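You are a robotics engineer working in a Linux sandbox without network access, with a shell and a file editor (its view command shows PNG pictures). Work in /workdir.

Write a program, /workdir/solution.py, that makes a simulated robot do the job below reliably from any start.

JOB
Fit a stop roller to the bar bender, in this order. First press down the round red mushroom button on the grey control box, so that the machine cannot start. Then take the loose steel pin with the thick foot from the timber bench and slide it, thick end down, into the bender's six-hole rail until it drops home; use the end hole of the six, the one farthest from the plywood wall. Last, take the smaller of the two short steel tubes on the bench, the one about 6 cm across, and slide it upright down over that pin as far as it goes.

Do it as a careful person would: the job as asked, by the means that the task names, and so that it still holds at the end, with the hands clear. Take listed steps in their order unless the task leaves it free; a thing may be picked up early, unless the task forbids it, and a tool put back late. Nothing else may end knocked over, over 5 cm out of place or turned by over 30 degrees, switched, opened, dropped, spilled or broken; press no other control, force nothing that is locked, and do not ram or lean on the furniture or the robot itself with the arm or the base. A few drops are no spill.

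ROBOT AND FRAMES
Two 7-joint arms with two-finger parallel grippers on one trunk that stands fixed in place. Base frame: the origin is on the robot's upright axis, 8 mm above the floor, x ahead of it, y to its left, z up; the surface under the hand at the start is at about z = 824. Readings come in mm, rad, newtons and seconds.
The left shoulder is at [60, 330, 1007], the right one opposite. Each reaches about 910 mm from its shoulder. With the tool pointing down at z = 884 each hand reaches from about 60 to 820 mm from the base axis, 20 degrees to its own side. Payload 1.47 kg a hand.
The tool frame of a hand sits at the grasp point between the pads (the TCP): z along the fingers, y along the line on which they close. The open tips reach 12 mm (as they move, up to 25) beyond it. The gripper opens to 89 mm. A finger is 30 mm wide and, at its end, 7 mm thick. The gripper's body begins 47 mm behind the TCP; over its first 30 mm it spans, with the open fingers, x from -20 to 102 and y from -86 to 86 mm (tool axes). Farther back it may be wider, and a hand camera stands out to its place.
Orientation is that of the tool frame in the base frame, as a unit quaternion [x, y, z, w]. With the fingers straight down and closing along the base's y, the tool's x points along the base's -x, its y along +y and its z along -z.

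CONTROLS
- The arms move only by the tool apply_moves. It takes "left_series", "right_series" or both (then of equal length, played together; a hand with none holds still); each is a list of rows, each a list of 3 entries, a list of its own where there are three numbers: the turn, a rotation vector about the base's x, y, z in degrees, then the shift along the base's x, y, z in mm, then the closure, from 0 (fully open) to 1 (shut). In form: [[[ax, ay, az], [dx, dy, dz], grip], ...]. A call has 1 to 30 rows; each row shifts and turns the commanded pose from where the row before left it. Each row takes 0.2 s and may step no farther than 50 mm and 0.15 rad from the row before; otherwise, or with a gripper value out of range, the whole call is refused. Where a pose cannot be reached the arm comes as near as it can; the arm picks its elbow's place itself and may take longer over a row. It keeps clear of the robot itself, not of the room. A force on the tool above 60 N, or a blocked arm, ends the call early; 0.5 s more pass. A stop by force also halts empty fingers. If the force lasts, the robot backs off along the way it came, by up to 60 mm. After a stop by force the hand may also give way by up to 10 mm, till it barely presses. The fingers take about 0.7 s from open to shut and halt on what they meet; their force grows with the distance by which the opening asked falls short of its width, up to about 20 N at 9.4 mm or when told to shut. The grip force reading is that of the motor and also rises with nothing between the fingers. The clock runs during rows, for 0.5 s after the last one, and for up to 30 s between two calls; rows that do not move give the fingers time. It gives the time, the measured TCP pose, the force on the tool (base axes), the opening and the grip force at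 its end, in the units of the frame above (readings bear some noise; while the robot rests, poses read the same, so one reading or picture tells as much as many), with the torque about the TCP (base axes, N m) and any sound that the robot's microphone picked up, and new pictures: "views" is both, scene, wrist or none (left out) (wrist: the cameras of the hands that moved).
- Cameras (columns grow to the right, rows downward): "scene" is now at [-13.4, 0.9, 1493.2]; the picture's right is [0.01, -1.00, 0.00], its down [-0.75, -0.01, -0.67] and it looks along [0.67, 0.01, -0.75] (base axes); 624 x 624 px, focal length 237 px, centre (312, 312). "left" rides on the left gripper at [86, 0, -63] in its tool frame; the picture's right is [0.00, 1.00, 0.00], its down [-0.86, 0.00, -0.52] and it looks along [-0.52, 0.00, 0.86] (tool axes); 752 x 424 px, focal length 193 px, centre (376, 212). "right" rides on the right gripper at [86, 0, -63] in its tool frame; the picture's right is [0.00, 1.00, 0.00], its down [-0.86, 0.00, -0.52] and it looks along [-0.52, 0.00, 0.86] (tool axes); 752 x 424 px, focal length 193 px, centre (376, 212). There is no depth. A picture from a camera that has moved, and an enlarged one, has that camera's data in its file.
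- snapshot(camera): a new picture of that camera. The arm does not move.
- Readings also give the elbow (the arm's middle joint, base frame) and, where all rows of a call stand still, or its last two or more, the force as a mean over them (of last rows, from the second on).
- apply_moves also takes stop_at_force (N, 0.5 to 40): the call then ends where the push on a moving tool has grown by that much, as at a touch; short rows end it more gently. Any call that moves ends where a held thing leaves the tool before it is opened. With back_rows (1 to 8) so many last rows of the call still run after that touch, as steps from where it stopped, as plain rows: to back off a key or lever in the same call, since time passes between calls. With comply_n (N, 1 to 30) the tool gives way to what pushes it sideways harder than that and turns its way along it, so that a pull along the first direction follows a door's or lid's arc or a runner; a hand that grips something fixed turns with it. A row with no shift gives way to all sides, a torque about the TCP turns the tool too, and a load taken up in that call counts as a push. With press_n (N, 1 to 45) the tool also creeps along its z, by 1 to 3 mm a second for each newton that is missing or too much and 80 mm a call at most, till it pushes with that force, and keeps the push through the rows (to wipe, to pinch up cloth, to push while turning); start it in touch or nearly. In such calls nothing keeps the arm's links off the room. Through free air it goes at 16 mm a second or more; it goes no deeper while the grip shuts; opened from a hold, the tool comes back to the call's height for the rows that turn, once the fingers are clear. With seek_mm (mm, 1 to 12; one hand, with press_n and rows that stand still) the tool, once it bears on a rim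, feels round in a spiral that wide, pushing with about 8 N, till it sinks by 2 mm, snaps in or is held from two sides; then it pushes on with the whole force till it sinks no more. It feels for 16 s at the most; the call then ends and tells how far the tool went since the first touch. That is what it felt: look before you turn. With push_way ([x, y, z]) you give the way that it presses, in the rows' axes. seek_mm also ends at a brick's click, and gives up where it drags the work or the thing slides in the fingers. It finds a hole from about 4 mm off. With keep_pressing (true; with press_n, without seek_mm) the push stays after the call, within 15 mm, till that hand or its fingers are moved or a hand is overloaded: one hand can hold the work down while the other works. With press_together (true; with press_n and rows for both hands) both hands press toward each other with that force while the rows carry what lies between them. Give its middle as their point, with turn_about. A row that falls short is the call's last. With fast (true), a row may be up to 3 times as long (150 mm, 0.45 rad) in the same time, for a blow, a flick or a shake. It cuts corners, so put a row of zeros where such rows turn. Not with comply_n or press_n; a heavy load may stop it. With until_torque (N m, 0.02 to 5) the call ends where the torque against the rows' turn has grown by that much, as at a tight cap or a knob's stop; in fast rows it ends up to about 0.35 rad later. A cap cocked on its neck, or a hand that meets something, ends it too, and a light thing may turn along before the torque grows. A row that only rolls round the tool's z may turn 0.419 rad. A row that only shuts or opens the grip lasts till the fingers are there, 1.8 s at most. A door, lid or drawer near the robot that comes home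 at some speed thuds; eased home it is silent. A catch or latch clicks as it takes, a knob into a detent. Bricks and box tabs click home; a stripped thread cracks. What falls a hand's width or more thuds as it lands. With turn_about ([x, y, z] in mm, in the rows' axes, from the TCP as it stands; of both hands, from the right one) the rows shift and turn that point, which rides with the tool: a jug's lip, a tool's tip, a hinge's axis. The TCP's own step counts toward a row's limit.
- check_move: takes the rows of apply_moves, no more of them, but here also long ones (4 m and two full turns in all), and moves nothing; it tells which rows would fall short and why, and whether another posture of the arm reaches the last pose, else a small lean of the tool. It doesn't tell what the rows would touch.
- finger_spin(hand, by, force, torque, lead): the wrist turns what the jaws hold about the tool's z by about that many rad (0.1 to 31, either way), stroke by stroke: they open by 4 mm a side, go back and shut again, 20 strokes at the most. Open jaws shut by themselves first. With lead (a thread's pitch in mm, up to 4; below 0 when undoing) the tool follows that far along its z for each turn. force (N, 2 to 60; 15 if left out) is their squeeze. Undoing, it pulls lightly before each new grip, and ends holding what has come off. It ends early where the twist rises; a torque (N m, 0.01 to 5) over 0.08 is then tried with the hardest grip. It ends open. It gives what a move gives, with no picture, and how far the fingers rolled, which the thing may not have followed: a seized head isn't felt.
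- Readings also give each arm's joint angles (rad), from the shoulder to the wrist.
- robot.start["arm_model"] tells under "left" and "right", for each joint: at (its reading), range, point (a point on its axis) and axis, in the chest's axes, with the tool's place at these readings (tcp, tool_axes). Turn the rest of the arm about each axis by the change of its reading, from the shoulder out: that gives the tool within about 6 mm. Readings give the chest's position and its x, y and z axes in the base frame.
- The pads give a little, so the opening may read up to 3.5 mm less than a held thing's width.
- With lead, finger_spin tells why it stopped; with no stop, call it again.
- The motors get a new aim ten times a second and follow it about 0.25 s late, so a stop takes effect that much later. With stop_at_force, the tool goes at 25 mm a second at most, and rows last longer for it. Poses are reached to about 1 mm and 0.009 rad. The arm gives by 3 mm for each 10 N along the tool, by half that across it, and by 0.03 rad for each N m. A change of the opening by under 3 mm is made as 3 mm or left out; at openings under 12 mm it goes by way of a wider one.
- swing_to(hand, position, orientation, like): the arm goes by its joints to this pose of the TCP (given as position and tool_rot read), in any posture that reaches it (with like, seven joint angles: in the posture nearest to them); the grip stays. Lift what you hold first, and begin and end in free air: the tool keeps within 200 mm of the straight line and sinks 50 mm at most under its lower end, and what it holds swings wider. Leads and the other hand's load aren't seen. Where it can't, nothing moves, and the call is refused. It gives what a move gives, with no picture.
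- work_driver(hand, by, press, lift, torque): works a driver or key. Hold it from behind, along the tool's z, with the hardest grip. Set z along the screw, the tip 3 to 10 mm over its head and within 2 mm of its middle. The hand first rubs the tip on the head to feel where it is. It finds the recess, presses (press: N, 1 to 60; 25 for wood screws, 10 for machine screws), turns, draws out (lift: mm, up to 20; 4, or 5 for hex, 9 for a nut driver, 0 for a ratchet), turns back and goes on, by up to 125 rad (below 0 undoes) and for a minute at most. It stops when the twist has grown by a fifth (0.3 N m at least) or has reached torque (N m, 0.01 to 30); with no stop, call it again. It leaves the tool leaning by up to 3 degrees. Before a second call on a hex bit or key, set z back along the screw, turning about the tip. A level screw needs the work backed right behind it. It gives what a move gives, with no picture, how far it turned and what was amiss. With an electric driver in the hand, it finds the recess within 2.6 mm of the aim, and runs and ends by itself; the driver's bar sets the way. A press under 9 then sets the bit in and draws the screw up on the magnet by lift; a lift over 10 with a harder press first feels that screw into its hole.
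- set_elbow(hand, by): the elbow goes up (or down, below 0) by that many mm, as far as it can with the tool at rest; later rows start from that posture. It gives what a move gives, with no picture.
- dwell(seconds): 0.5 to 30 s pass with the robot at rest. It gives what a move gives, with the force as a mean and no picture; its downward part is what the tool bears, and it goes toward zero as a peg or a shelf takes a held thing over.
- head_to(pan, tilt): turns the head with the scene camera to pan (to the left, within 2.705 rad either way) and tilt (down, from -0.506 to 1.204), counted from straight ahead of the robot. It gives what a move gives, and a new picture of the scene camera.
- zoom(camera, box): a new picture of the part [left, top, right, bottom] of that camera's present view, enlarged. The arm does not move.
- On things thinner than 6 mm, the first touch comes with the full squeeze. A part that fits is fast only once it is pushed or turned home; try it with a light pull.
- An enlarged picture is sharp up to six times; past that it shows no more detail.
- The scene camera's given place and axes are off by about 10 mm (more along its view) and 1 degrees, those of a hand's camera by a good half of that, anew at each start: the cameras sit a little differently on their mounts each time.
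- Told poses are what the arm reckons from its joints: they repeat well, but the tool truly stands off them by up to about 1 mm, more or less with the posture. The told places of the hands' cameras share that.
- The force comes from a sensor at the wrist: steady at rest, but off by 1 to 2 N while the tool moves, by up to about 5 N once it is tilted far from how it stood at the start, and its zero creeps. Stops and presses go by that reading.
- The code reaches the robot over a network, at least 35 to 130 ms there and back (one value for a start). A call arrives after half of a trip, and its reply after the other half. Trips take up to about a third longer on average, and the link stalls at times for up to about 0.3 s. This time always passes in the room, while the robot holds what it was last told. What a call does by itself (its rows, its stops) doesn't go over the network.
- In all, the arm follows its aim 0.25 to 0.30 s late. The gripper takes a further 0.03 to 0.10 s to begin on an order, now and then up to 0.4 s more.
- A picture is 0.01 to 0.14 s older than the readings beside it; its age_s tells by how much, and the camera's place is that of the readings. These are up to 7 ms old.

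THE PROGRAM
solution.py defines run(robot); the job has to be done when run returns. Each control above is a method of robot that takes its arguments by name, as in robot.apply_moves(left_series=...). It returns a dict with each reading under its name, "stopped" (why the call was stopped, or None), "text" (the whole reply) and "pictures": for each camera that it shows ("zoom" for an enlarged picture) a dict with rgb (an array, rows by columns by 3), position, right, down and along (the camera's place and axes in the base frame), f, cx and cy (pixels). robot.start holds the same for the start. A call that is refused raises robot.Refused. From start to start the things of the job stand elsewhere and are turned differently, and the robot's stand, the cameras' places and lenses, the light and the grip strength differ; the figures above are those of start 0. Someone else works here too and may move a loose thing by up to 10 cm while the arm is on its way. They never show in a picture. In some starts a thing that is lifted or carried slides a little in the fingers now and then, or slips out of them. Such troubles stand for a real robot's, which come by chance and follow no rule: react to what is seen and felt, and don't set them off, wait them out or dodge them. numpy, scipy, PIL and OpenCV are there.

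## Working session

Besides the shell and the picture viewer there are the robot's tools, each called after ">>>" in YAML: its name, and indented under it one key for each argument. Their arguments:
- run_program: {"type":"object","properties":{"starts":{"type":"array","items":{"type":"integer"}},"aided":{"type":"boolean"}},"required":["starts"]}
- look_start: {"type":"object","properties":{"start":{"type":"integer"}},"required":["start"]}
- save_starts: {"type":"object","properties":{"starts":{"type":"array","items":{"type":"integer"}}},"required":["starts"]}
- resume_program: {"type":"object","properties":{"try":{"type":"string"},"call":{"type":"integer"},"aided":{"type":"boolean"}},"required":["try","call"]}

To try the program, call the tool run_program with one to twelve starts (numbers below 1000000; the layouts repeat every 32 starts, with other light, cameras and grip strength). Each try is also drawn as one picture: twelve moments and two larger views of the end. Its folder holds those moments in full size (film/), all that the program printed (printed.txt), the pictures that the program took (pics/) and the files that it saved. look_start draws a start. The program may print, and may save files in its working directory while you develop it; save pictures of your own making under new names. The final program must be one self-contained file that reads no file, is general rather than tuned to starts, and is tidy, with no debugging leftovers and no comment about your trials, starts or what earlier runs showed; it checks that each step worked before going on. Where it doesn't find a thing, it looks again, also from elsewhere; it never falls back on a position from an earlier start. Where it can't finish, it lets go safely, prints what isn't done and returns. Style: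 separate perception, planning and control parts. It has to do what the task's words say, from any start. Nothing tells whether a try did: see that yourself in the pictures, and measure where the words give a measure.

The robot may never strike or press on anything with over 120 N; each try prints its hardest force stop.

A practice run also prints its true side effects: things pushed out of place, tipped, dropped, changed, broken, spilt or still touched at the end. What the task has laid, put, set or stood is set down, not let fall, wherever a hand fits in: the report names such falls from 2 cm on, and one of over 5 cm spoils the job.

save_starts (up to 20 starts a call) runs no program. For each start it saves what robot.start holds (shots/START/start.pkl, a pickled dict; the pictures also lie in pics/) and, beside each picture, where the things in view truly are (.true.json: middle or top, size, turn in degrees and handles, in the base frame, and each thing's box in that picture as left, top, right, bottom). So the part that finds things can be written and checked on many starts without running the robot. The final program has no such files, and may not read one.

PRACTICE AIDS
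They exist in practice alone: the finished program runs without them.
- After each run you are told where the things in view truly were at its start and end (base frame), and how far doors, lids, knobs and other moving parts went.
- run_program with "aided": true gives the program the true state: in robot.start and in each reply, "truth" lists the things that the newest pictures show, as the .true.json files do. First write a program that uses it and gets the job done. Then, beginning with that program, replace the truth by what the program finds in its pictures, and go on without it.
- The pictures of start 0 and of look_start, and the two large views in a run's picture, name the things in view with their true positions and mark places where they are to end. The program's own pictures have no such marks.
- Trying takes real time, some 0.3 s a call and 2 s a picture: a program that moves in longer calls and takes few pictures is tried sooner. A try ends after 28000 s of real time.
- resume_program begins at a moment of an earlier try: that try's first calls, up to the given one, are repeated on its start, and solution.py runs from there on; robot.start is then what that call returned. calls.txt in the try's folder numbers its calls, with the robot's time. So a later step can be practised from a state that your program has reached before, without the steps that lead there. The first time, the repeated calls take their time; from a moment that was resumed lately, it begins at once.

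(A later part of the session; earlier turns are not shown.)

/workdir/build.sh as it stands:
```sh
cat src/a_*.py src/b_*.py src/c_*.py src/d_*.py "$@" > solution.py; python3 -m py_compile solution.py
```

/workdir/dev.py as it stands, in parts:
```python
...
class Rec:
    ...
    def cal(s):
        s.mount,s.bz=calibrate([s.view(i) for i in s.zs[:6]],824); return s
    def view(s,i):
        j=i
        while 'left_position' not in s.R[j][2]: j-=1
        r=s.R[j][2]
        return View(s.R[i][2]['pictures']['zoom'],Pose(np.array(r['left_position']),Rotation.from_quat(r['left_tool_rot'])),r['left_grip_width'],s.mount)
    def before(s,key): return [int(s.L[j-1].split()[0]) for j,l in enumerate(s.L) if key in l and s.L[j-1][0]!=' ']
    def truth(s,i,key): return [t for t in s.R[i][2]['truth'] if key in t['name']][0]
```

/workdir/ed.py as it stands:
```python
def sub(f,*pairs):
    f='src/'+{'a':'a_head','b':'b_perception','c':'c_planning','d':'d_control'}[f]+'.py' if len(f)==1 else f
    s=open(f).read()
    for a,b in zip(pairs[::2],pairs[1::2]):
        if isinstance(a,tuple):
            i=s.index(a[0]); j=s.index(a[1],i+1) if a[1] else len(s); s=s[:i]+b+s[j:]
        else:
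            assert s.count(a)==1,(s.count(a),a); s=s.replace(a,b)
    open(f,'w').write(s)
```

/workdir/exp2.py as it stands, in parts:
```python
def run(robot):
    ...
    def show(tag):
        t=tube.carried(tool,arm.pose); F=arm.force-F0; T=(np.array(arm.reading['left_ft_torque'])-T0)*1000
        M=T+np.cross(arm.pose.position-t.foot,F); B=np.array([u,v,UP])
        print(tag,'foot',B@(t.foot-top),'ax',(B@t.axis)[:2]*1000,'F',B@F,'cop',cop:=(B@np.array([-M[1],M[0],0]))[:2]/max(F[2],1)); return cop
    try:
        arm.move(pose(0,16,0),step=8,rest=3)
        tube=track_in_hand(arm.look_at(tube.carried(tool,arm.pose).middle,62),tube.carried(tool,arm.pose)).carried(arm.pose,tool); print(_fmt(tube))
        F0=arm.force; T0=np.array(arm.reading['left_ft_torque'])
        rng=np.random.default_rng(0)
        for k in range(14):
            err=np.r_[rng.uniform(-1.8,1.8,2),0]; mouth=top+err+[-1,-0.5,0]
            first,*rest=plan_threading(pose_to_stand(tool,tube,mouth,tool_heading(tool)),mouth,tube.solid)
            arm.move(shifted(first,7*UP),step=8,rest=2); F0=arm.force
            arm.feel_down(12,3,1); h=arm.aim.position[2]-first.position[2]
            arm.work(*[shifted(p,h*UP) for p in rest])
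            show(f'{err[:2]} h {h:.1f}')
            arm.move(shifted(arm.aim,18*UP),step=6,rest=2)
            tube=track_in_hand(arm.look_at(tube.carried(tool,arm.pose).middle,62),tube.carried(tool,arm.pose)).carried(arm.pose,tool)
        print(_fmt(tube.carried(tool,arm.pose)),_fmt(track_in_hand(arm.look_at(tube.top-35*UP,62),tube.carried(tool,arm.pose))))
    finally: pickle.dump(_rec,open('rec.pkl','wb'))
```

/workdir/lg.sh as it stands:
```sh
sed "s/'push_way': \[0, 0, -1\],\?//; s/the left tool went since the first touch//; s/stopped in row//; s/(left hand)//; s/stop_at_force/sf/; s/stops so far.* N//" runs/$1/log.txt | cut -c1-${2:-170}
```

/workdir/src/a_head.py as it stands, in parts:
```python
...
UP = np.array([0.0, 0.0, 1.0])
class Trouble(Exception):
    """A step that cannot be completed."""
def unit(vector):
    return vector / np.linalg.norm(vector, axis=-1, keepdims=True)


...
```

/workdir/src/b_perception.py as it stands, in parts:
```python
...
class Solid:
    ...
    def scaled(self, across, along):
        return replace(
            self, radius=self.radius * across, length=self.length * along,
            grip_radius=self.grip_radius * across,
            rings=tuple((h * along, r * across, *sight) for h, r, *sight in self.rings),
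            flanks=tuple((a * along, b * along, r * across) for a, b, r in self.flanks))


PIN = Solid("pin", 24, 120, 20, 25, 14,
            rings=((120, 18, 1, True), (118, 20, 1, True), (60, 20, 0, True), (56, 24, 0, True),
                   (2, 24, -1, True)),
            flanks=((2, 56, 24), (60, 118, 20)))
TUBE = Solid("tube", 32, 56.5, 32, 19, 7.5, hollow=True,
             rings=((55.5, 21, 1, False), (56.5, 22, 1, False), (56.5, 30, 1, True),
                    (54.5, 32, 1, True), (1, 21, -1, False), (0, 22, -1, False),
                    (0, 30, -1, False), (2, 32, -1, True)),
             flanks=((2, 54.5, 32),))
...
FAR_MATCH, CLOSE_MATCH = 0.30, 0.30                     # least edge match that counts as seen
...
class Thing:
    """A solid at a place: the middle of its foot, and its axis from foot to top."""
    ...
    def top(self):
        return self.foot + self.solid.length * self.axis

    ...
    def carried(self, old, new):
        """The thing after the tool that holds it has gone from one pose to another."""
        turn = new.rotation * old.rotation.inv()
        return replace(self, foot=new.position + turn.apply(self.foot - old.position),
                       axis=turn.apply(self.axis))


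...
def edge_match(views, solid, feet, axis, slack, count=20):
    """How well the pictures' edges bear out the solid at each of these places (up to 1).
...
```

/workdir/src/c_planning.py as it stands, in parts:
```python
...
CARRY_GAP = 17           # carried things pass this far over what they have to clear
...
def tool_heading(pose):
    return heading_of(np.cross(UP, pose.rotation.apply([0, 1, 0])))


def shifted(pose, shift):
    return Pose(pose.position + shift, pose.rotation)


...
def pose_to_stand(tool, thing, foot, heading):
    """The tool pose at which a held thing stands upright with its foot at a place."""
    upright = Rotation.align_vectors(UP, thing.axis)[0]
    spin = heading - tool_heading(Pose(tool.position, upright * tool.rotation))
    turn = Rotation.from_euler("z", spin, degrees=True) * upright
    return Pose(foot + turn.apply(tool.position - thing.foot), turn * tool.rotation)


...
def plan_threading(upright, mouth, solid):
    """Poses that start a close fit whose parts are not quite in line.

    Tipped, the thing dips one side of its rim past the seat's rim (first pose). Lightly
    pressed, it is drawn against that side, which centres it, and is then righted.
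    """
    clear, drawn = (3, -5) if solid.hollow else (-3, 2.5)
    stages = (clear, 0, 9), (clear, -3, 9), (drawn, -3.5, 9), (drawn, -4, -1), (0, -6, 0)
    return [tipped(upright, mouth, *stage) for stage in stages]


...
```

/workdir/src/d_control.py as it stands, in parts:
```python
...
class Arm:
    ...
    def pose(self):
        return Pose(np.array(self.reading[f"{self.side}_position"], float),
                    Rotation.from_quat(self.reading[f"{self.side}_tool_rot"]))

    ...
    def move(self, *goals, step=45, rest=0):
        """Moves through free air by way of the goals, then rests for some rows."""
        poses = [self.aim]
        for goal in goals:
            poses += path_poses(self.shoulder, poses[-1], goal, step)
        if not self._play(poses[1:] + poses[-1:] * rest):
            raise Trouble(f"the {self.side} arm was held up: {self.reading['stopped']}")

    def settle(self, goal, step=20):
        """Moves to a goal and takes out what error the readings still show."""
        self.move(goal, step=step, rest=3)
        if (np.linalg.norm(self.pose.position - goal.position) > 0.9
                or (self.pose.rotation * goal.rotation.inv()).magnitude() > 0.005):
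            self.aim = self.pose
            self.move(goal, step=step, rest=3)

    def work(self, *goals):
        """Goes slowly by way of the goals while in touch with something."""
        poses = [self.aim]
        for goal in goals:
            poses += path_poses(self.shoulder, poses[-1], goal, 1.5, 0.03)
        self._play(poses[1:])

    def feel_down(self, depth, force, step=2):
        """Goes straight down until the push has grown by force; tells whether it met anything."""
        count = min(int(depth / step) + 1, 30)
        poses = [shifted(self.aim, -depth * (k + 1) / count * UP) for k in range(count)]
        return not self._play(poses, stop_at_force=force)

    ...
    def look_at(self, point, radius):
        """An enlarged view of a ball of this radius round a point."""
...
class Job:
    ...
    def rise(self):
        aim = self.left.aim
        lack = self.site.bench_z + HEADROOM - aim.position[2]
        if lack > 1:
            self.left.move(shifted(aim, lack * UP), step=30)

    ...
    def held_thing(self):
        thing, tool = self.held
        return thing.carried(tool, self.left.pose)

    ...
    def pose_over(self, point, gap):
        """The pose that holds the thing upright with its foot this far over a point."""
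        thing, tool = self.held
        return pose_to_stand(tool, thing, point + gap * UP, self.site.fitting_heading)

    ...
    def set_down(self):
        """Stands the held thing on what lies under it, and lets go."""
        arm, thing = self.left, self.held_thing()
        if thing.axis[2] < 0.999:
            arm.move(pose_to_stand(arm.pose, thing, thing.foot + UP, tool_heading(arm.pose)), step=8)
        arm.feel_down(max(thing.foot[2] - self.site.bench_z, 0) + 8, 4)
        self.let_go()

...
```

View /workdir/m.png

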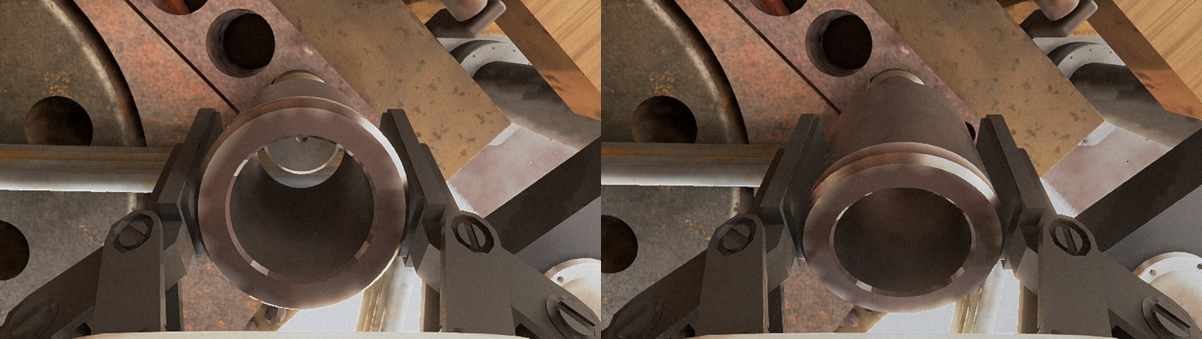

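```bash
cd /workdir && python3 - <<'E'
from ed import sub
sub('b','''    hollow: bool = False
''','''    bore: float = 0.0
''','hollow=True,','bore=21,',
'grip_radius=self.grip_radius * across,','grip_radius=self.grip_radius * across, bore=self.bore * across,',
'''        visible.append((face * (level - height) > 0) | (flank & (cos.T > radius / distance)))
''','''        visible.append((face * (level - height) > 0) | (flank & (cos.T > radius / distance)))
        if radius == solid.bore:
            share = solid.length / np.maximum(np.abs(level - height), 1)
            at_other_end = np.hypot((1 - share) * radius * cos.T + share * distance,
                                    (1 - share) * radius * sin.T)
            visible[-1] |= (share < 1) & (at_other_end < radius)
''',
('def track_in_hand',None),'''def track_in_hand(view, thing):
    """A held thing after it may have slid or swung in the fingers, or None if it is not seen."""
    hinge = view.tool.rotation.apply([0, 1, 0])
    tops = np.array([thing.top + a * np.cross(hinge, thing.axis) + b * thing.axis
                     for a in range(-14, 15, 2) for b in range(-34, 13, 2)])

    def best_with(swing):
        axis = Rotation.from_rotvec(np.radians(swing) * hinge).apply(thing.axis)
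        feet = tops - thing.solid.length * axis
        scores = edge_match([view], thing.solid, feet, axis, 2.0, 40)
        return Thing(thing.solid, feet[scores.argmax()], axis, scores.max())

    slid = refine([view], best_with(0), "xyz")
    swung = max(map(best_with, range(-36, 37, 3)), key=lambda option: option.score)
    swung = refine([view], swung, "xyza", hinge)
    swing = np.degrees(np.arccos(min(swung.axis @ thing.axis, 1)))
    seen = swung if swing > 0.8 and swung.score > slid.score + 0.01 else slid
    return seen if seen.score > CLOSE_MATCH else None
''',
'def refine(views, thing, free):','def refine(views, thing, free, hinge=UP):',
'''    free names what may change: x, y, z (place), a, b (lean of the axis), r, l (size).
    """
    sideways = unit(np.cross(thing.axis, np.eye(3)[np.abs(thing.axis).argmin()]))
    lengthways = np.cross(thing.axis, sideways)
''','''    free names what may change: x, y, z (place), a (turn about the hinge), r, l (size).
    """
''','"xyzabrl"','"xyzarl"','2 * (d["a"] * sideways + d["b"] * lengthways) / length','2 * d["a"] * np.cross(hinge, thing.axis) / length')
E
cat > trk.py <<'E'
from dev import *
import time
def tilt(t,v): 
    return np.degrees(np.arcsin(np.cross(UP,t.axis)@v.tool.rotation.apply([0,1,0])))
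r=Rec('016_start8'); r.mount=np.array([-1.34606,  1.03999, -1.85447,  0.00687,  0.00308, -0.0063 ])
for i in r.zs:
    v=r.view(i); S_=TUBE.scaled(60.2/64,56/56.5); t0=time.time()
    t=track_in_hand(v,Thing(S_,v.tool.position+(19-S_.length)*UP,UP)); print(i,t.foot,t.middle,round(tilt(t,v),1),round(t.score,2),time.time()-t0)
for s in (14,1,9):
    r=Rec(f'007_start{s}').cal()
    for key,name in (('<pin','pin'),('<tube','bush')):
        for i in r.before('track_in_hand '+key):
            T=r.truth(i,'spare' if name=='pin' else 'small'); v=r.view(i)
            S_=PIN if name=='pin' else TUBE.scaled(T['size'][0]/64,T['size'][2]/56.5)
            t=track_in_hand(v,Thing(S_,v.tool.position+(S_.grip_depth-S_.length)*UP,UP))
            print(s,i,name,t and (t.middle-T['centre'],round(tilt(t,v),1),round(t.score,2)),T['tilt'])
E
python3 trk.py | sed 's/np.float64//g; s/array//'
```

```text
2 [478.3 428.9 933.6] [478.3 428.9 961.6] 0.0 0.43 0.643660306930542
7 [479.3 427.4 929.1] [479.3 427.4 957.1] 0.0 0.41 0.6142125129699707
12 [474.8 426.8 930.9] [470.  430.6 958.2] 12.7 0.42 0.6172263622283936
14 41 pin (([0.4, 0.3, 0.1]), (0.0), (0.56)) 1
14 59 pin (([ 1. ,  0.4, -0.9]), (0.0), (0.51)) 0
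14 61 pin (([-0. ,  0.6, -0.4]), (0.0), (0.51)) 0
14 63 pin (([ 0.8,  0.4, -0.7]), (0.0), (0.44)) 0
14 65 pin (([ 0.8,  0.4, -0.2]), (0.0), (0.44)) 0
14 84 bush (([ 0.9, -0.3, -1.3]), (0.0), (0.48)) 0
14 86 bush (([ 1. , -0.4, -0.3]), (0.0), (0.58)) 0
14 104 bush (([ 0.2,  0.4, -1.2]), (0.0), (0.47)) 0
14 106 bush (([ 0.1, -0.2, -0.7]), (0.0), (0.48)) 1
14 108 bush (([ 0.3,  0.3, -0.3]), (0.0), (0.46)) 1
14 110 bush (([ 0.3,  0.3, -1.1]), (0.0), (0.47)) 1
14 115 bush (([ 0.3,  0.7, -1.3]), (-6.3), (0.45)) 6
14 121 bush (([ 1.4,  0.3, -0.6]), (1.9), (0.43)) 2
14 127 bush (([ 0.4,  0.7, -0.6]), (0.0), (0.45)) 0
1 35 pin (([ 1.7,  0.3, -0.2]), (0.0), (0.4)) 0
1 37 pin (([ 0.9,  0.2, -0.3]), (0.0), (0.47)) 1
1 55 pin (([ 1.3, -0.2, -0.8]), (0.0), (0.36)) 0
1 57 pin (([ 1.4, -0.1, -0.5]), (0.0), (0.37)) 0
1 59 pin (([1.3, 0.3, 0.1]), (0.0), (0.42)) 0
1 61 pin (([ 1.3,  0.7, -0.1]), (0.0), (0.44)) 0
1 67 pin (([ 1.4,  0.3, -0.2]), (0.0), (0.42)) 1
1 73 pin (([ 1.1,  0.1, -0.5]), (-3.0), (0.46)) 3
1 92 bush (([ 1.5, -0.4,  0.5]), (0.0), (0.47)) 0
1 94 bush (([ 2. , -0.7, -0.2]), (0.0), (0.44)) 0
1 96 bush (([ 1.6,  0.5, -0.3]), (0.0), (0.46)) 0
1 98 bush (([ 1. , -0.3, -0. ]), (0.0), (0.44)) 0
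9 34 pin (([-0.4, -0.1,  1. ]), (0.0), (0.47)) 0
9 52 pin (([ 0.3, -0.1,  1.5]), (0.0), (0.4)) 0
9 54 pin (([-0.6, -0.3,  1. ]), (0.0), (0.42)) 0
9 56 pin (([-0.2, -0.1,  1.5]), (0.0), (0.43)) 0
9 58 pin (([-0.2, -0. ,  1.2]), (0.0), (0.46)) 0
9 64 pin (([-2.6,  0.1, -0.3]), (0.0), (0.42)) 3
9 84 bush (([-0.2, -0.3,  1.7]), (0.0), (0.5)) 0
9 86 bush (([0.3, 0. , 2.1]), (0.0), (0.51)) 0
9 88 bush (([0.3, 0.3, 1.8]), (0.0), (0.54)) 0
9 90 bush (([-0.1,  0.1,  1.6]), (0.0), (0.46)) 0
```

```bash
cd /workdir && python3 - <<'E'
from ed import sub
sub('c','(3, -5) if solid.hollow else (-3, 2.5)','(4, -5) if solid.bore else (-3.5, 2.5)',
'(clear, -3, 9), (drawn, -3.5, 9), (drawn, -4, -1), (0, -6, 0)','(clear, -2.5, 9), (drawn, -3, 9), (drawn, -4, -1), (0, -4.5, 0)')
sub('exp2.py','rng.uniform(-1.8,1.8,2),0]; mouth=top+err+[-1,-0.5,0]','rng.uniform(-1.5,1.5,2),0]; mouth=top+err+[-0.8,-0.3,0]',
"            show(f'{err[:2]} h {h:.1f}')\n            arm.move(shifted(arm.aim,18*UP),step=6,rest=2)",
"            met=arm.feel_down(8,3,1); print(err[:2],f'h {h:.1f}','MISS' if met else 'in',arm.force-F0,np.round(tube.axis[:2]*100))\n            arm.move(shifted(arm.aim,(14 if met else 24)*UP),step=6,rest=2)",'range(14)','range(20)')
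E
sh build.sh devwrap.py exp2.py
```

```text
(no output)
```

>>> resume_program:
  try: "007_start8"
  call: 64

```text
start 8: the program ran to its end; ended at 426 s after 123 calls; force stops 0; side effects: bush is still touched; picture: runs/017_start8/film.png
truly, at the start (base frame, mm): emergency stop middle [721.0, -200.0, 939.0], slid to 0.0 (shut 0.0, open 8.0); spare stop pin middle [505.0, 86.0, 889.0], turned -33.0 degrees; first pin rail hole top [476.0, 429.0, 797.0], turned 6.0 degrees; small roller bush middle [434.0, -12.0, 856.0], turned -73.0 degrees
truly, at the end (base frame, mm): emergency stop middle [721.0, -200.0, 931.0], slid to 8.0 (shut 0.0, open 8.0); spare stop pin middle [477.0, 428.0, 857.0], turned -35.0 degrees; first pin rail hole top [476.0, 429.0, 797.0], turned 6.0 degrees; small roller bush middle [480.0, 427.0, 952.0], turned -73.0 degrees; large open stirrup leg middle [325.0, 591.0, 888.0], turned to 0.0 degrees (shut 0.0, open 50.0); large open stirrup leg middle [325.0, 592.0, 876.0], turned to 0.0 degrees (shut 0.0, open 50.0); rusty large open stirrup leg middle [326.0, 590.0, 864.0], turned to 0.0 degrees (shut 0.0, open 50.0); large open stirrup leg middle [325.0, 593.0, 852.0], turned to -0.0 degrees (shut 0.0, open 50.0); lump of scale middle [316.0, 556.0, 786.0], turned 163.0 degrees; medium roller bush middle [651.0, 627.0, 875.0], turned 6.0 degrees; thin feed roller middle [691.0, 306.0, 826.0], turned to 0.0 degrees (shut 0.0, open 360.0); short bending pin middle [651.0, 627.0, 853.0], turned 6.0 degrees; long centre pin middle [621.0, 714.0, 857.0], turned 6.0 degrees; lump of scale middle [303.0, 683.0, 786.0], turned 7.0 degrees; bending disc middle [622.0, 715.0, 814.0], turned to 47.5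 degrees (shut 0.0, open 180.0); run pedal middle [850.0, 388.0, 833.0], turned to -0.0 degrees (shut 0.0, open 12.0)
truly, parts that move: emergency stop slides from 0 (shut) to 8 (open) mm: 0 at the start, 0 to 8 on the way, 8 at the end; large open stirrup leg turns from 0 (shut) to 50 (open) degrees: 0 at the start, 0 to 0 on the way, 0 at the end; large open stirrup leg turns from 0 (shut) to 50 (open) degrees: 0 at the start, 0 to 0 on the way, 0 at the end; rusty large open stirrup leg turns from 0 (shut) to 50 (open) degrees: 0 at the start, 0 to 0 on the way, 0 at the end; large open stirrup leg turns from 0 (shut) to 50 (open) degrees: -0 at the start, -0 to -0 on the way, -0 at the end; thin feed roller turns from 0 (shut) to 360 (open) degrees: 0 at the start, 0 to 0 on the way, 0 at the end; bending disc turns from 0 (shut) to 180 (open) degrees: 47.5 at the start, 47.5 to 47.5 on the way, 47.5 at the end; run pedal turns from 0 (shut) to 12 (open) degrees: -0 at the start, -0 to -0 on the way, -0 at the end
<tube foot[478.  430.5 935.4] top[478.  430.5 991.4] ax[  0   0 100] D60.2 s0.43>
[ 0.4 -0.7] h -1.0 MISS [-0.1  0.8  0.5] [-0.  0.]
[-1.4 -1.5] h -0.7 MISS [3.3 2.  0.9] [ 5. -4.]
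[0.9 1.2] h -0.2 MISS [-1.5 -0.1 -0.4] [ 5. -4.]
[0.3 0.7] h -0.6 in [-0.4  0.1  0.2] [-0.  0.]
[0.1 1.3] h -1.0 in [ 0.1 -1.9  0.6] [-1.  1.]
[ 0.9 -1.5] h 0.8 MISS [1.4 1.3 1.9] [-1.  1.]
[ 1.1 -1.4] h 0.2 MISS [-0.7  1.5  0.2] [ 5. -4.]
[ 0.7 -1. ] h 0.2 MISS [-0.6  1.1 -0.3] [ 15. -12.]
[1.1 0.1] h -0.5 in [-1.3  0.1  0.5] [ 20. -16.]
[-0.6 -0.2] h -0.8 in [-0.4  1.6 -0.5] [ 20. -16.]
[-1.4 -1.1] h -0.3 in [-0.7  1.1 -0.2] [ 20. -16.]
[0.5 0.4] h -1.2 in [-0.3  0.8  0.2] [ 20. -16.]
[ 0.3 -0.3] h -0.7 MISS [-1.2  1.5 -0.5] [ 23. -18.]
[1.5 1.4] h -0.8 MISS [-1.1  0.3 -0.2] [ 23. -18.]
[0.6 0.5] h -0.8 in [-1.3  0.5  0.1] [ 21. -17.]
[ 0.6 -0.3] h 0.2 in [-1.1  1.4  0.3] [ 21. -17.]
[-1.1  0.7] h -1.2 MISS [-0.2  0.3 -0.1] [ 24. -19.]
[ 0.1 -0.6] h 0.1 MISS [-0.7  0.7  0.1] [ 20. -16.]
[-0.   1.2] h -1.1 MISS [-0.1  0.2  0.1] [ 26. -20.]
[ 1.3 -0.4] h -0.4 MISS [-2.6  1.5  1.5] [ 23. -18.]
<tube foot[477.5 428.9 924.4] top[481.8 425.7 980.1] ax[  8  -6 100] D60.2 s0.52> <tube foot[477.5 428.8 924.3] top[481.8 425.7 980.1] ax[  8  -6 100] D60.2 s0.52>
```

```bash
cd /workdir && sh lg.sh 017_start8 140 | sed -n '3,52p'
```

```text
  = track_in_hand <tube foot[478.4 429.  933.6] top[478.3 428.9 989.6] ax[  0   0 100] D60.2 s0.43>
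3 132.9 l  [483.6, 434.6, 959.9] F [0.0, 0.1, -6.7] w 60.3
4 136.1 l {'sf': 3} [483.4, 434.6, 951.8] F [-0.9, 0.3, -5.9] w 60.3  12 : touch
5 141.5 l  [476.2, 427.7, 946.8] F [2.3, 1.1, -5.9] w 60.3
6 143.3 l {'sf': 3} [476.3, 428.2, 945.1] F [-0.1, 0.9, -6.2] w 60.3  6 : touch
7 145.2 l  [476.7, 428.2, 959.2] F [0.1, -0.2, -7.1] w 60.3
8 zoom 
  = track_in_hand <tube foot[475.8 429.4 923.6] top[478.7 427.5 979.5] ax[  5  -3 100] D60.2 s0.42>
9 147.4 l  [481.3, 434.3, 959.7] F [0.2, 0.0, -7.0] w 60.3
10 150.4 l {'sf': 3} [480.4, 434.4, 951.6] F [-0.3, 0.3, -6.0] w 60.3  12 : touch
11 155.9 l  [475.0, 428.3, 945.0] F [2.5, 2.7, -7.3] w 60.3
12 157.5 l {'sf': 3} [474.7, 428.5, 941.3] F [3.5, 2.0, -6.1] w 60.3  5 : touch
13 159.4 l  [475.7, 427.9, 957.2] F [-0.1, 0.0, -7.1] w 60.3
14 zoom 
  = track_in_hand <tube foot[477.6 426.2 922. ] top[477.7 426.5 978. ] ax[  0   0 100] D60.2 s0.47>
15 161.8 l  [482.4, 438.1, 960.7] F [0.4, -0.2, -6.7] w 60.3
16 165.1 l {'sf': 3} [482.7, 438.4, 951.6] F [0.3, 0.0, -6.7] w 60.3  13 : touch
17 170.6 l  [475.1, 431.0, 947.2] F [-1.2, -1.6, -7.4] w 60.3
18 172.0 l {'sf': 3} [475.8, 431.6, 946.5] F [-1.1, -0.3, -7.1] w 60.3  4 : touch
19 173.8 l  [476.0, 432.5, 960.0] F [0.1, -0.2, -7.4] w 60.3
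20 zoom 
  = track_in_hand <tube foot[478.  431.2 924.1] top[475.  433.6 979.9] ax[ -5   4 100] D60.2 s0.41>
21 176.1 l  [483.5, 437.6, 959.8] F [0.0, -0.1, -7.1] w 60.3
22 179.1 l {'sf': 3} [483.7, 437.8, 952.0] F [-0.2, 0.5, -6.1] w 60.3  12 : touch
23 184.6 l  [476.2, 428.5, 947.0] F [-1.4, -0.7, -7.3] w 60.3
24 187.0 l {'sf': 3} [476.9, 429.0, 939.4] F [-0.4, 0.0, -6.9] w 60.3
25 189.3 l  [477.1, 429.2, 963.4] F [0.2, 0.1, -7.1] w 60.3
26 zoom 
  = track_in_hand <tube foot[476.8 429.1 927.4] top[476.2 429.8 983.4] ax[ -1   1 100] D60.2 s0.42>
27 191.5 l  [483.1, 437.3, 959.2] F [0.3, -0.1, -7.1] w 60.3
28 194.4 l {'sf': 3} [483.4, 437.5, 951.5] F [0.0, 0.5, -6.1] w 60.3  12 : touch
29 199.9 l  [476.9, 429.4, 946.9] F [-1.4, -1.9, -7.2] w 60.3
30 202.3 l {'sf': 3} [478.0, 429.7, 939.3] F [0.4, -2.0, -6.5] w 60.3
31 204.6 l  [477.9, 430.5, 962.9] F [0.1, 0.1, -7.0] w 60.3
32 zoom 
  = track_in_hand <tube foot[475.9 432.6 925.3] top[476.2 432.8 981.3] ax[  0   0 100] D60.2 s0.38>
33 206.9 l  [486.3, 433.3, 961.5] F [-0.2, 0.0, -6.8] w 60.3
34 209.6 l {'sf': 3} [486.1, 433.0, 955.0] F [-0.1, -0.1, -6.1] w 60.3  10 : touch
35 215.1 l  [478.6, 426.7, 952.3] F [-0.5, 2.3, -0.7] w 60.3
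36 216.4 l {'sf': 3} [478.7, 426.3, 952.0] F [1.2, 1.3, -4.9] w 60.3  4 : touch
37 218.3 l  [479.1, 425.5, 965.8] F [0.0, 0.2, -7.3] w 60.3
38 zoom 
  = track_in_hand <tube foot[477.4 427.1 930.4] top[481.  424.6 986.2] ax[  7  -5 100] D60.2 s0.43>
39 220.6 l  [484.0, 434.3, 959.2] F [0.0, -0.1, -7.1] w 60.3
40 223.4 l {'sf': 3} [483.6, 434.8, 952.3] F [0.0, 0.0, -7.1] w 60.3  11 : touch
41 228.9 l  [477.6, 427.3, 947.6] F [-1.5, 1.7, -6.9] w 60.3
42 230.3 l {'sf': 3} [477.5, 427.3, 947.5] F [-0.7, 1.4, -6.9] w 60.3  4 : touch
43 232.2 l  [478.2, 427.4, 961.6] F [-0.2, 0.1, -7.3] w 60.3
44 zoom 
  = track_in_hand <tube foot[476.8 428.6 925.9] top[482.7 424.4 981.4] ax[11 -8 99] D60.2 s0.46>
```

```bash
cd /workdir && python3 - <<'E'
from ed import sub
sub('exp2.py',"met=arm.feel_down(8,3,1); print(","met=arm.feel_down(16,9,1.5); dep=top[2]-tube.carried(tool,arm.pose).foot[2]; print(f'{dep:.1f}',","(14 if met else 24)","(dep+10)")
E
sh build.sh devwrap.py exp2.py
```

```text
(no output)
```

>>> resume_program:
  try: "007_start8"
  call: 64

```text
start 8: the program ran to its end; ended at 452 s after 123 calls; force stops 0; side effects: bush is still touched; picture: runs/018_start8/film.png
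truly, at the start (base frame, mm): emergency stop middle [721.0, -200.0, 939.0], slid to 0.0 (shut 0.0, open 8.0); spare stop pin middle [505.0, 86.0, 889.0], turned -33.0 degrees; first pin rail hole top [476.0, 429.0, 797.0], turned 6.0 degrees; small roller bush middle [434.0, -12.0, 856.0], turned -73.0 degrees
truly, at the end (base frame, mm): emergency stop middle [721.0, -200.0, 931.0], slid to 8.0 (shut 0.0, open 8.0); spare stop pin middle [478.0, 428.0, 857.0], turned -35.0 degrees; first pin rail hole top [476.0, 429.0, 797.0], turned 6.0 degrees; small roller bush middle [479.0, 428.0, 954.0], turned -73.0 degrees; large open stirrup leg middle [325.0, 591.0, 888.0], turned to 0.0 degrees (shut 0.0, open 50.0); large open stirrup leg middle [325.0, 592.0, 876.0], turned to 0.0 degrees (shut 0.0, open 50.0); rusty large open stirrup leg middle [326.0, 590.0, 864.0], turned to 0.0 degrees (shut 0.0, open 50.0); large open stirrup leg middle [325.0, 593.0, 852.0], turned to -0.0 degrees (shut 0.0, open 50.0); lump of scale middle [316.0, 556.0, 786.0], turned 163.0 degrees; medium roller bush middle [651.0, 627.0, 875.0], turned 6.0 degrees; thin feed roller middle [691.0, 306.0, 826.0], turned to 0.0 degrees (shut 0.0, open 360.0); short bending pin middle [651.0, 627.0, 853.0], turned 6.0 degrees; long centre pin middle [621.0, 714.0, 857.0], turned 6.0 degrees; bending disc middle [622.0, 715.0, 814.0], turned to 47.5 degrees (shut 0.0, open 180.0); lump of scale middle [303.0, 683.0, 786.0], turned 7.0 degrees; run pedal middle [850.0, 388.0, 833.0], turned to -0.0 degrees (shut 0.0, open 12.0)
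truly, parts that move: emergency stop slides from 0 (shut) to 8 (open) mm: 0 at the start, 0 to 8 on the way, 8 at the end; large open stirrup leg turns from 0 (shut) to 50 (open) degrees: 0 at the start, 0 to 0 on the way, 0 at the end; large open stirrup leg turns from 0 (shut) to 50 (open) degrees: 0 at the start, 0 to 0 on the way, 0 at the end; rusty large open stirrup leg turns from 0 (shut) to 50 (open) degrees: 0 at the start, 0 to 0 on the way, 0 at the end; large open stirrup leg turns from 0 (shut) to 50 (open) degrees: -0 at the start, -0 to -0 on the way, -0 at the end; thin feed roller turns from 0 (shut) to 360 (open) degrees: 0 at the start, 0 to 0 on the way, 0 at the end; bending disc turns from 0 (shut) to 180 (open) degrees: 47.5 at the start, 47.5 to 47.5 on the way, 47.5 at the end; run pedal turns from 0 (shut) to 12 (open) degrees: -0 at the start, -0 to -0 on the way, -0 at the end
<tube foot[478.  430.5 935.4] top[478.  430.5 991.4] ax[  0   0 100] D60.2 s0.43>
22.3 [ 0.4 -0.7] h -1.0 in [-0.5  1.2 -0.2] [-0.  0.]
22.5 [-1.4 -1.5] h -1.2 in [0.4 1.  0. ] [ 1. -1.]
21.7 [0.9 1.2] h -0.7 in [-0.6  0.  -0.1] [ 1. -1.]
21.8 [0.3 0.7] h -0.6 in [-0.4  0.7  0.3] [ 1. -1.]
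22.7 [0.1 1.3] h -1.4 in [-1.   0.8  0.1] [ 1. -1.]
19.9 [ 0.9 -1.5] h 0.5 in [-1.6  3.3  1. ] [ 4. -3.]
20.7 [ 1.1 -1.4] h -0.8 in [-1.2  1.5  0.4] [ 8. -6.]
21.9 [ 0.7 -1. ] h -0.5 in [-1.   1.1  0.9] [12. -9.]
22.3 [1.1 0.1] h -1.1 in [-0.9  0.5  0.5] [ 14. -11.]
22.0 [-0.6 -0.2] h -1.0 in [-0.7  1.6  0.6] [ 18. -14.]
22.5 [-1.4 -1.1] h -1.3 in [-0.5  1.3  0. ] [ 18. -14.]
20.9 [0.5 0.4] h -0.0 in [-1.2  1.4  0.5] [ 18. -14.]
21.6 [ 0.3 -0.3] h -0.8 in [-0.4  0.8  0.3] [ 20. -16.]
21.4 [1.5 1.4] h -0.3 in [-3.9 -0.9  1.1] [ 20. -16.]
22.1 [0.6 0.5] h -0.9 in [ 2.  -1.   0.6] [ 20. -16.]
22.3 [ 0.6 -0.3] h -1.1 in [-1.8  1.6  0.3] [ 20. -16.]
22.6 [-1.1  0.7] h -1.4 in [-0.4  0.5 -0.1] [ 22. -17.]
21.8 [ 0.1 -0.6] h -0.9 in [-1.2  1.3  0.6] [ 22. -17.]
21.6 [-0.   1.2] h -0.8 in [-0.7  0.6  0. ] [ 25. -19.]
20.1 [ 1.3 -0.4] h 0.7 in [-3.5  0.9  0.8] [ 25. -19.]
<tube foot[479.6 428.5 927.5] top[479.4 428.5 983.5] ax[  0   0 100] D60.2 s0.49> <tube foot[478.4 429.5 927.3] top[479.6 428.3 983.2] ax[  2  -2 100] D60.2 s0.49>
```

```bash
cd /workdir && python3 - <<'E'
from ed import sub
sub('d',
("    def lower(","    def let_go"),'''    def put_back(self):
        """Takes the held thing back along the way it came, and stands it on the bench."""
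        thing, tool = self.held
        self.left.move(*(pose_to_stand(tool, thing, foot, heading)
                         for foot, heading in reversed(self.route)), step=20)
        self.set_down()

    def thread(self, mouth):
        """Starts the held thing into its seat."""
        arm = self.left
        first, *others = plan_threading(self.pose_over(mouth, 0), mouth, self.held[0].solid)
        arm.settle(shifted(first, 10 * UP), step=8)
        arm.feel_down(15, 3, 1.2)
        felt = (arm.aim.position - first.position)[2] * UP
        arm.work(*(shifted(pose, felt) for pose in others))

    def lower(self, mouth, travel):
        """Slides the held thing down from its seat's mouth until it rests at the bottom."""
        arm = self.left

        def depth():
            return mouth[2] - self.held_thing().foot[2]

        for amend in ((0, 0, 0), (0, 0, 0), (2, 0, 0), (0, 2, 0), (-2, 0, 0), (0, -2, 0)):
            self.note_grip()
            self.thread(mouth + amend)
            for force in (9, 12, 20):
                arm.feel_down(travel - depth() + 16, force, 4)
                self.note_grip()
                if depth() > travel - 4:
                    return
            arm.move(shifted(arm.aim, (depth() + CARRY_GAP) * UP), step=6, rest=1)
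        raise Trouble(f"the {self.held[0].solid.name} would not slide down under a firm push")

''',
("    def grip_is_sound","    def pose_over"),'''    def note_grip(self):
        """Notes how the thing now sits in the fingers; tells whether it was seen there."""
        arm, thing = self.left, self.held_thing()
        if arm.opening < 1.5 * thing.solid.grip_radius:
            raise Slipped
        seen = track_in_hand(arm.look_at(thing.top - 25 * thing.axis, 62), thing)
        if seen:
            self.held = seen, arm.pose
        return bool(seen)

    def grip_is_sound(self):
        """Whether the thing hangs free, upright and deep in the fingers."""
        seen = self.note_grip()
        arm, thing = self.left, self.held_thing()
        slide = thing.solid.grip_depth - (thing.top - arm.pose.position) @ thing.axis
        borne = (self.empty_force - arm.force)[2]
        return seen and slide < 10 and thing.axis[2] > 0.995 and borne > 0.55 * thing.solid.weight

    def haul(self, *goals, step):
        """Moves the held thing by way of the goals, and notes its route."""
        thing, tool = self.held
        self.left.move(*goals, step=step, rest=1)
        self.route += [(thing.carried(tool, goal).foot, tool_heading(goal)) for goal in goals]

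''',
'arm.move(lifted, step=8, rest=1)','self.haul(lifted, step=8)',
'arm.move(edge, step=30)','self.haul(edge, step=30)',
'arm.move(shifted(edge, step_up * UP), step=8, rest=1)','self.haul(shifted(edge, step_up * UP), step=8)',
'arm.move(shifted(over, 90 * back), over, step=35, rest=1)','self.haul(shifted(over, 90 * back), over, step=35)',
'        self.held = seen, arm.pose\n        return True','        self.held, self.route = (seen, arm.pose), []\n        return True',
'        self.held = None\n        self.empty_force','        self.held = None\n        self.route = []\n        self.empty_force',
'''        if self.site:
            self.rise()
''','''        if self.held:
            self.put_back()
        if self.site:
            self.rise()
''')
E
sh build.sh devwrap.py
cat > summ.py <<'E'
import sys,glob,re
for d in sorted(glob.glob(f'runs/{sys.argv[1]}_start*'),key=lambda d:int(d.split('start')[1])):
    L=open(d+'/log.txt').read()
    print(d.split('_')[1],'threads',L.count("{'stop_at_force': 9}"),'push12/20',len(re.findall(r" l \{'stop_at_force': 12",L)),L.count("{'stop_at_force': 20}"),'graspF',L.count('grasp False'),'carryF',L.count('carry False'),'left',L.count('left the tool'),'lost',L.count('track_in_hand None'),'|',' '.join(l for l in open(d+'/printed.txt').read().split('\n') if 'slid in' not in l).replace('The pin stands','P').replace('mm deep in the end hole.','').replace('The tube sits','T').replace('mm down over the pin.','')[-250:])
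E
```

```text
(no output)
```

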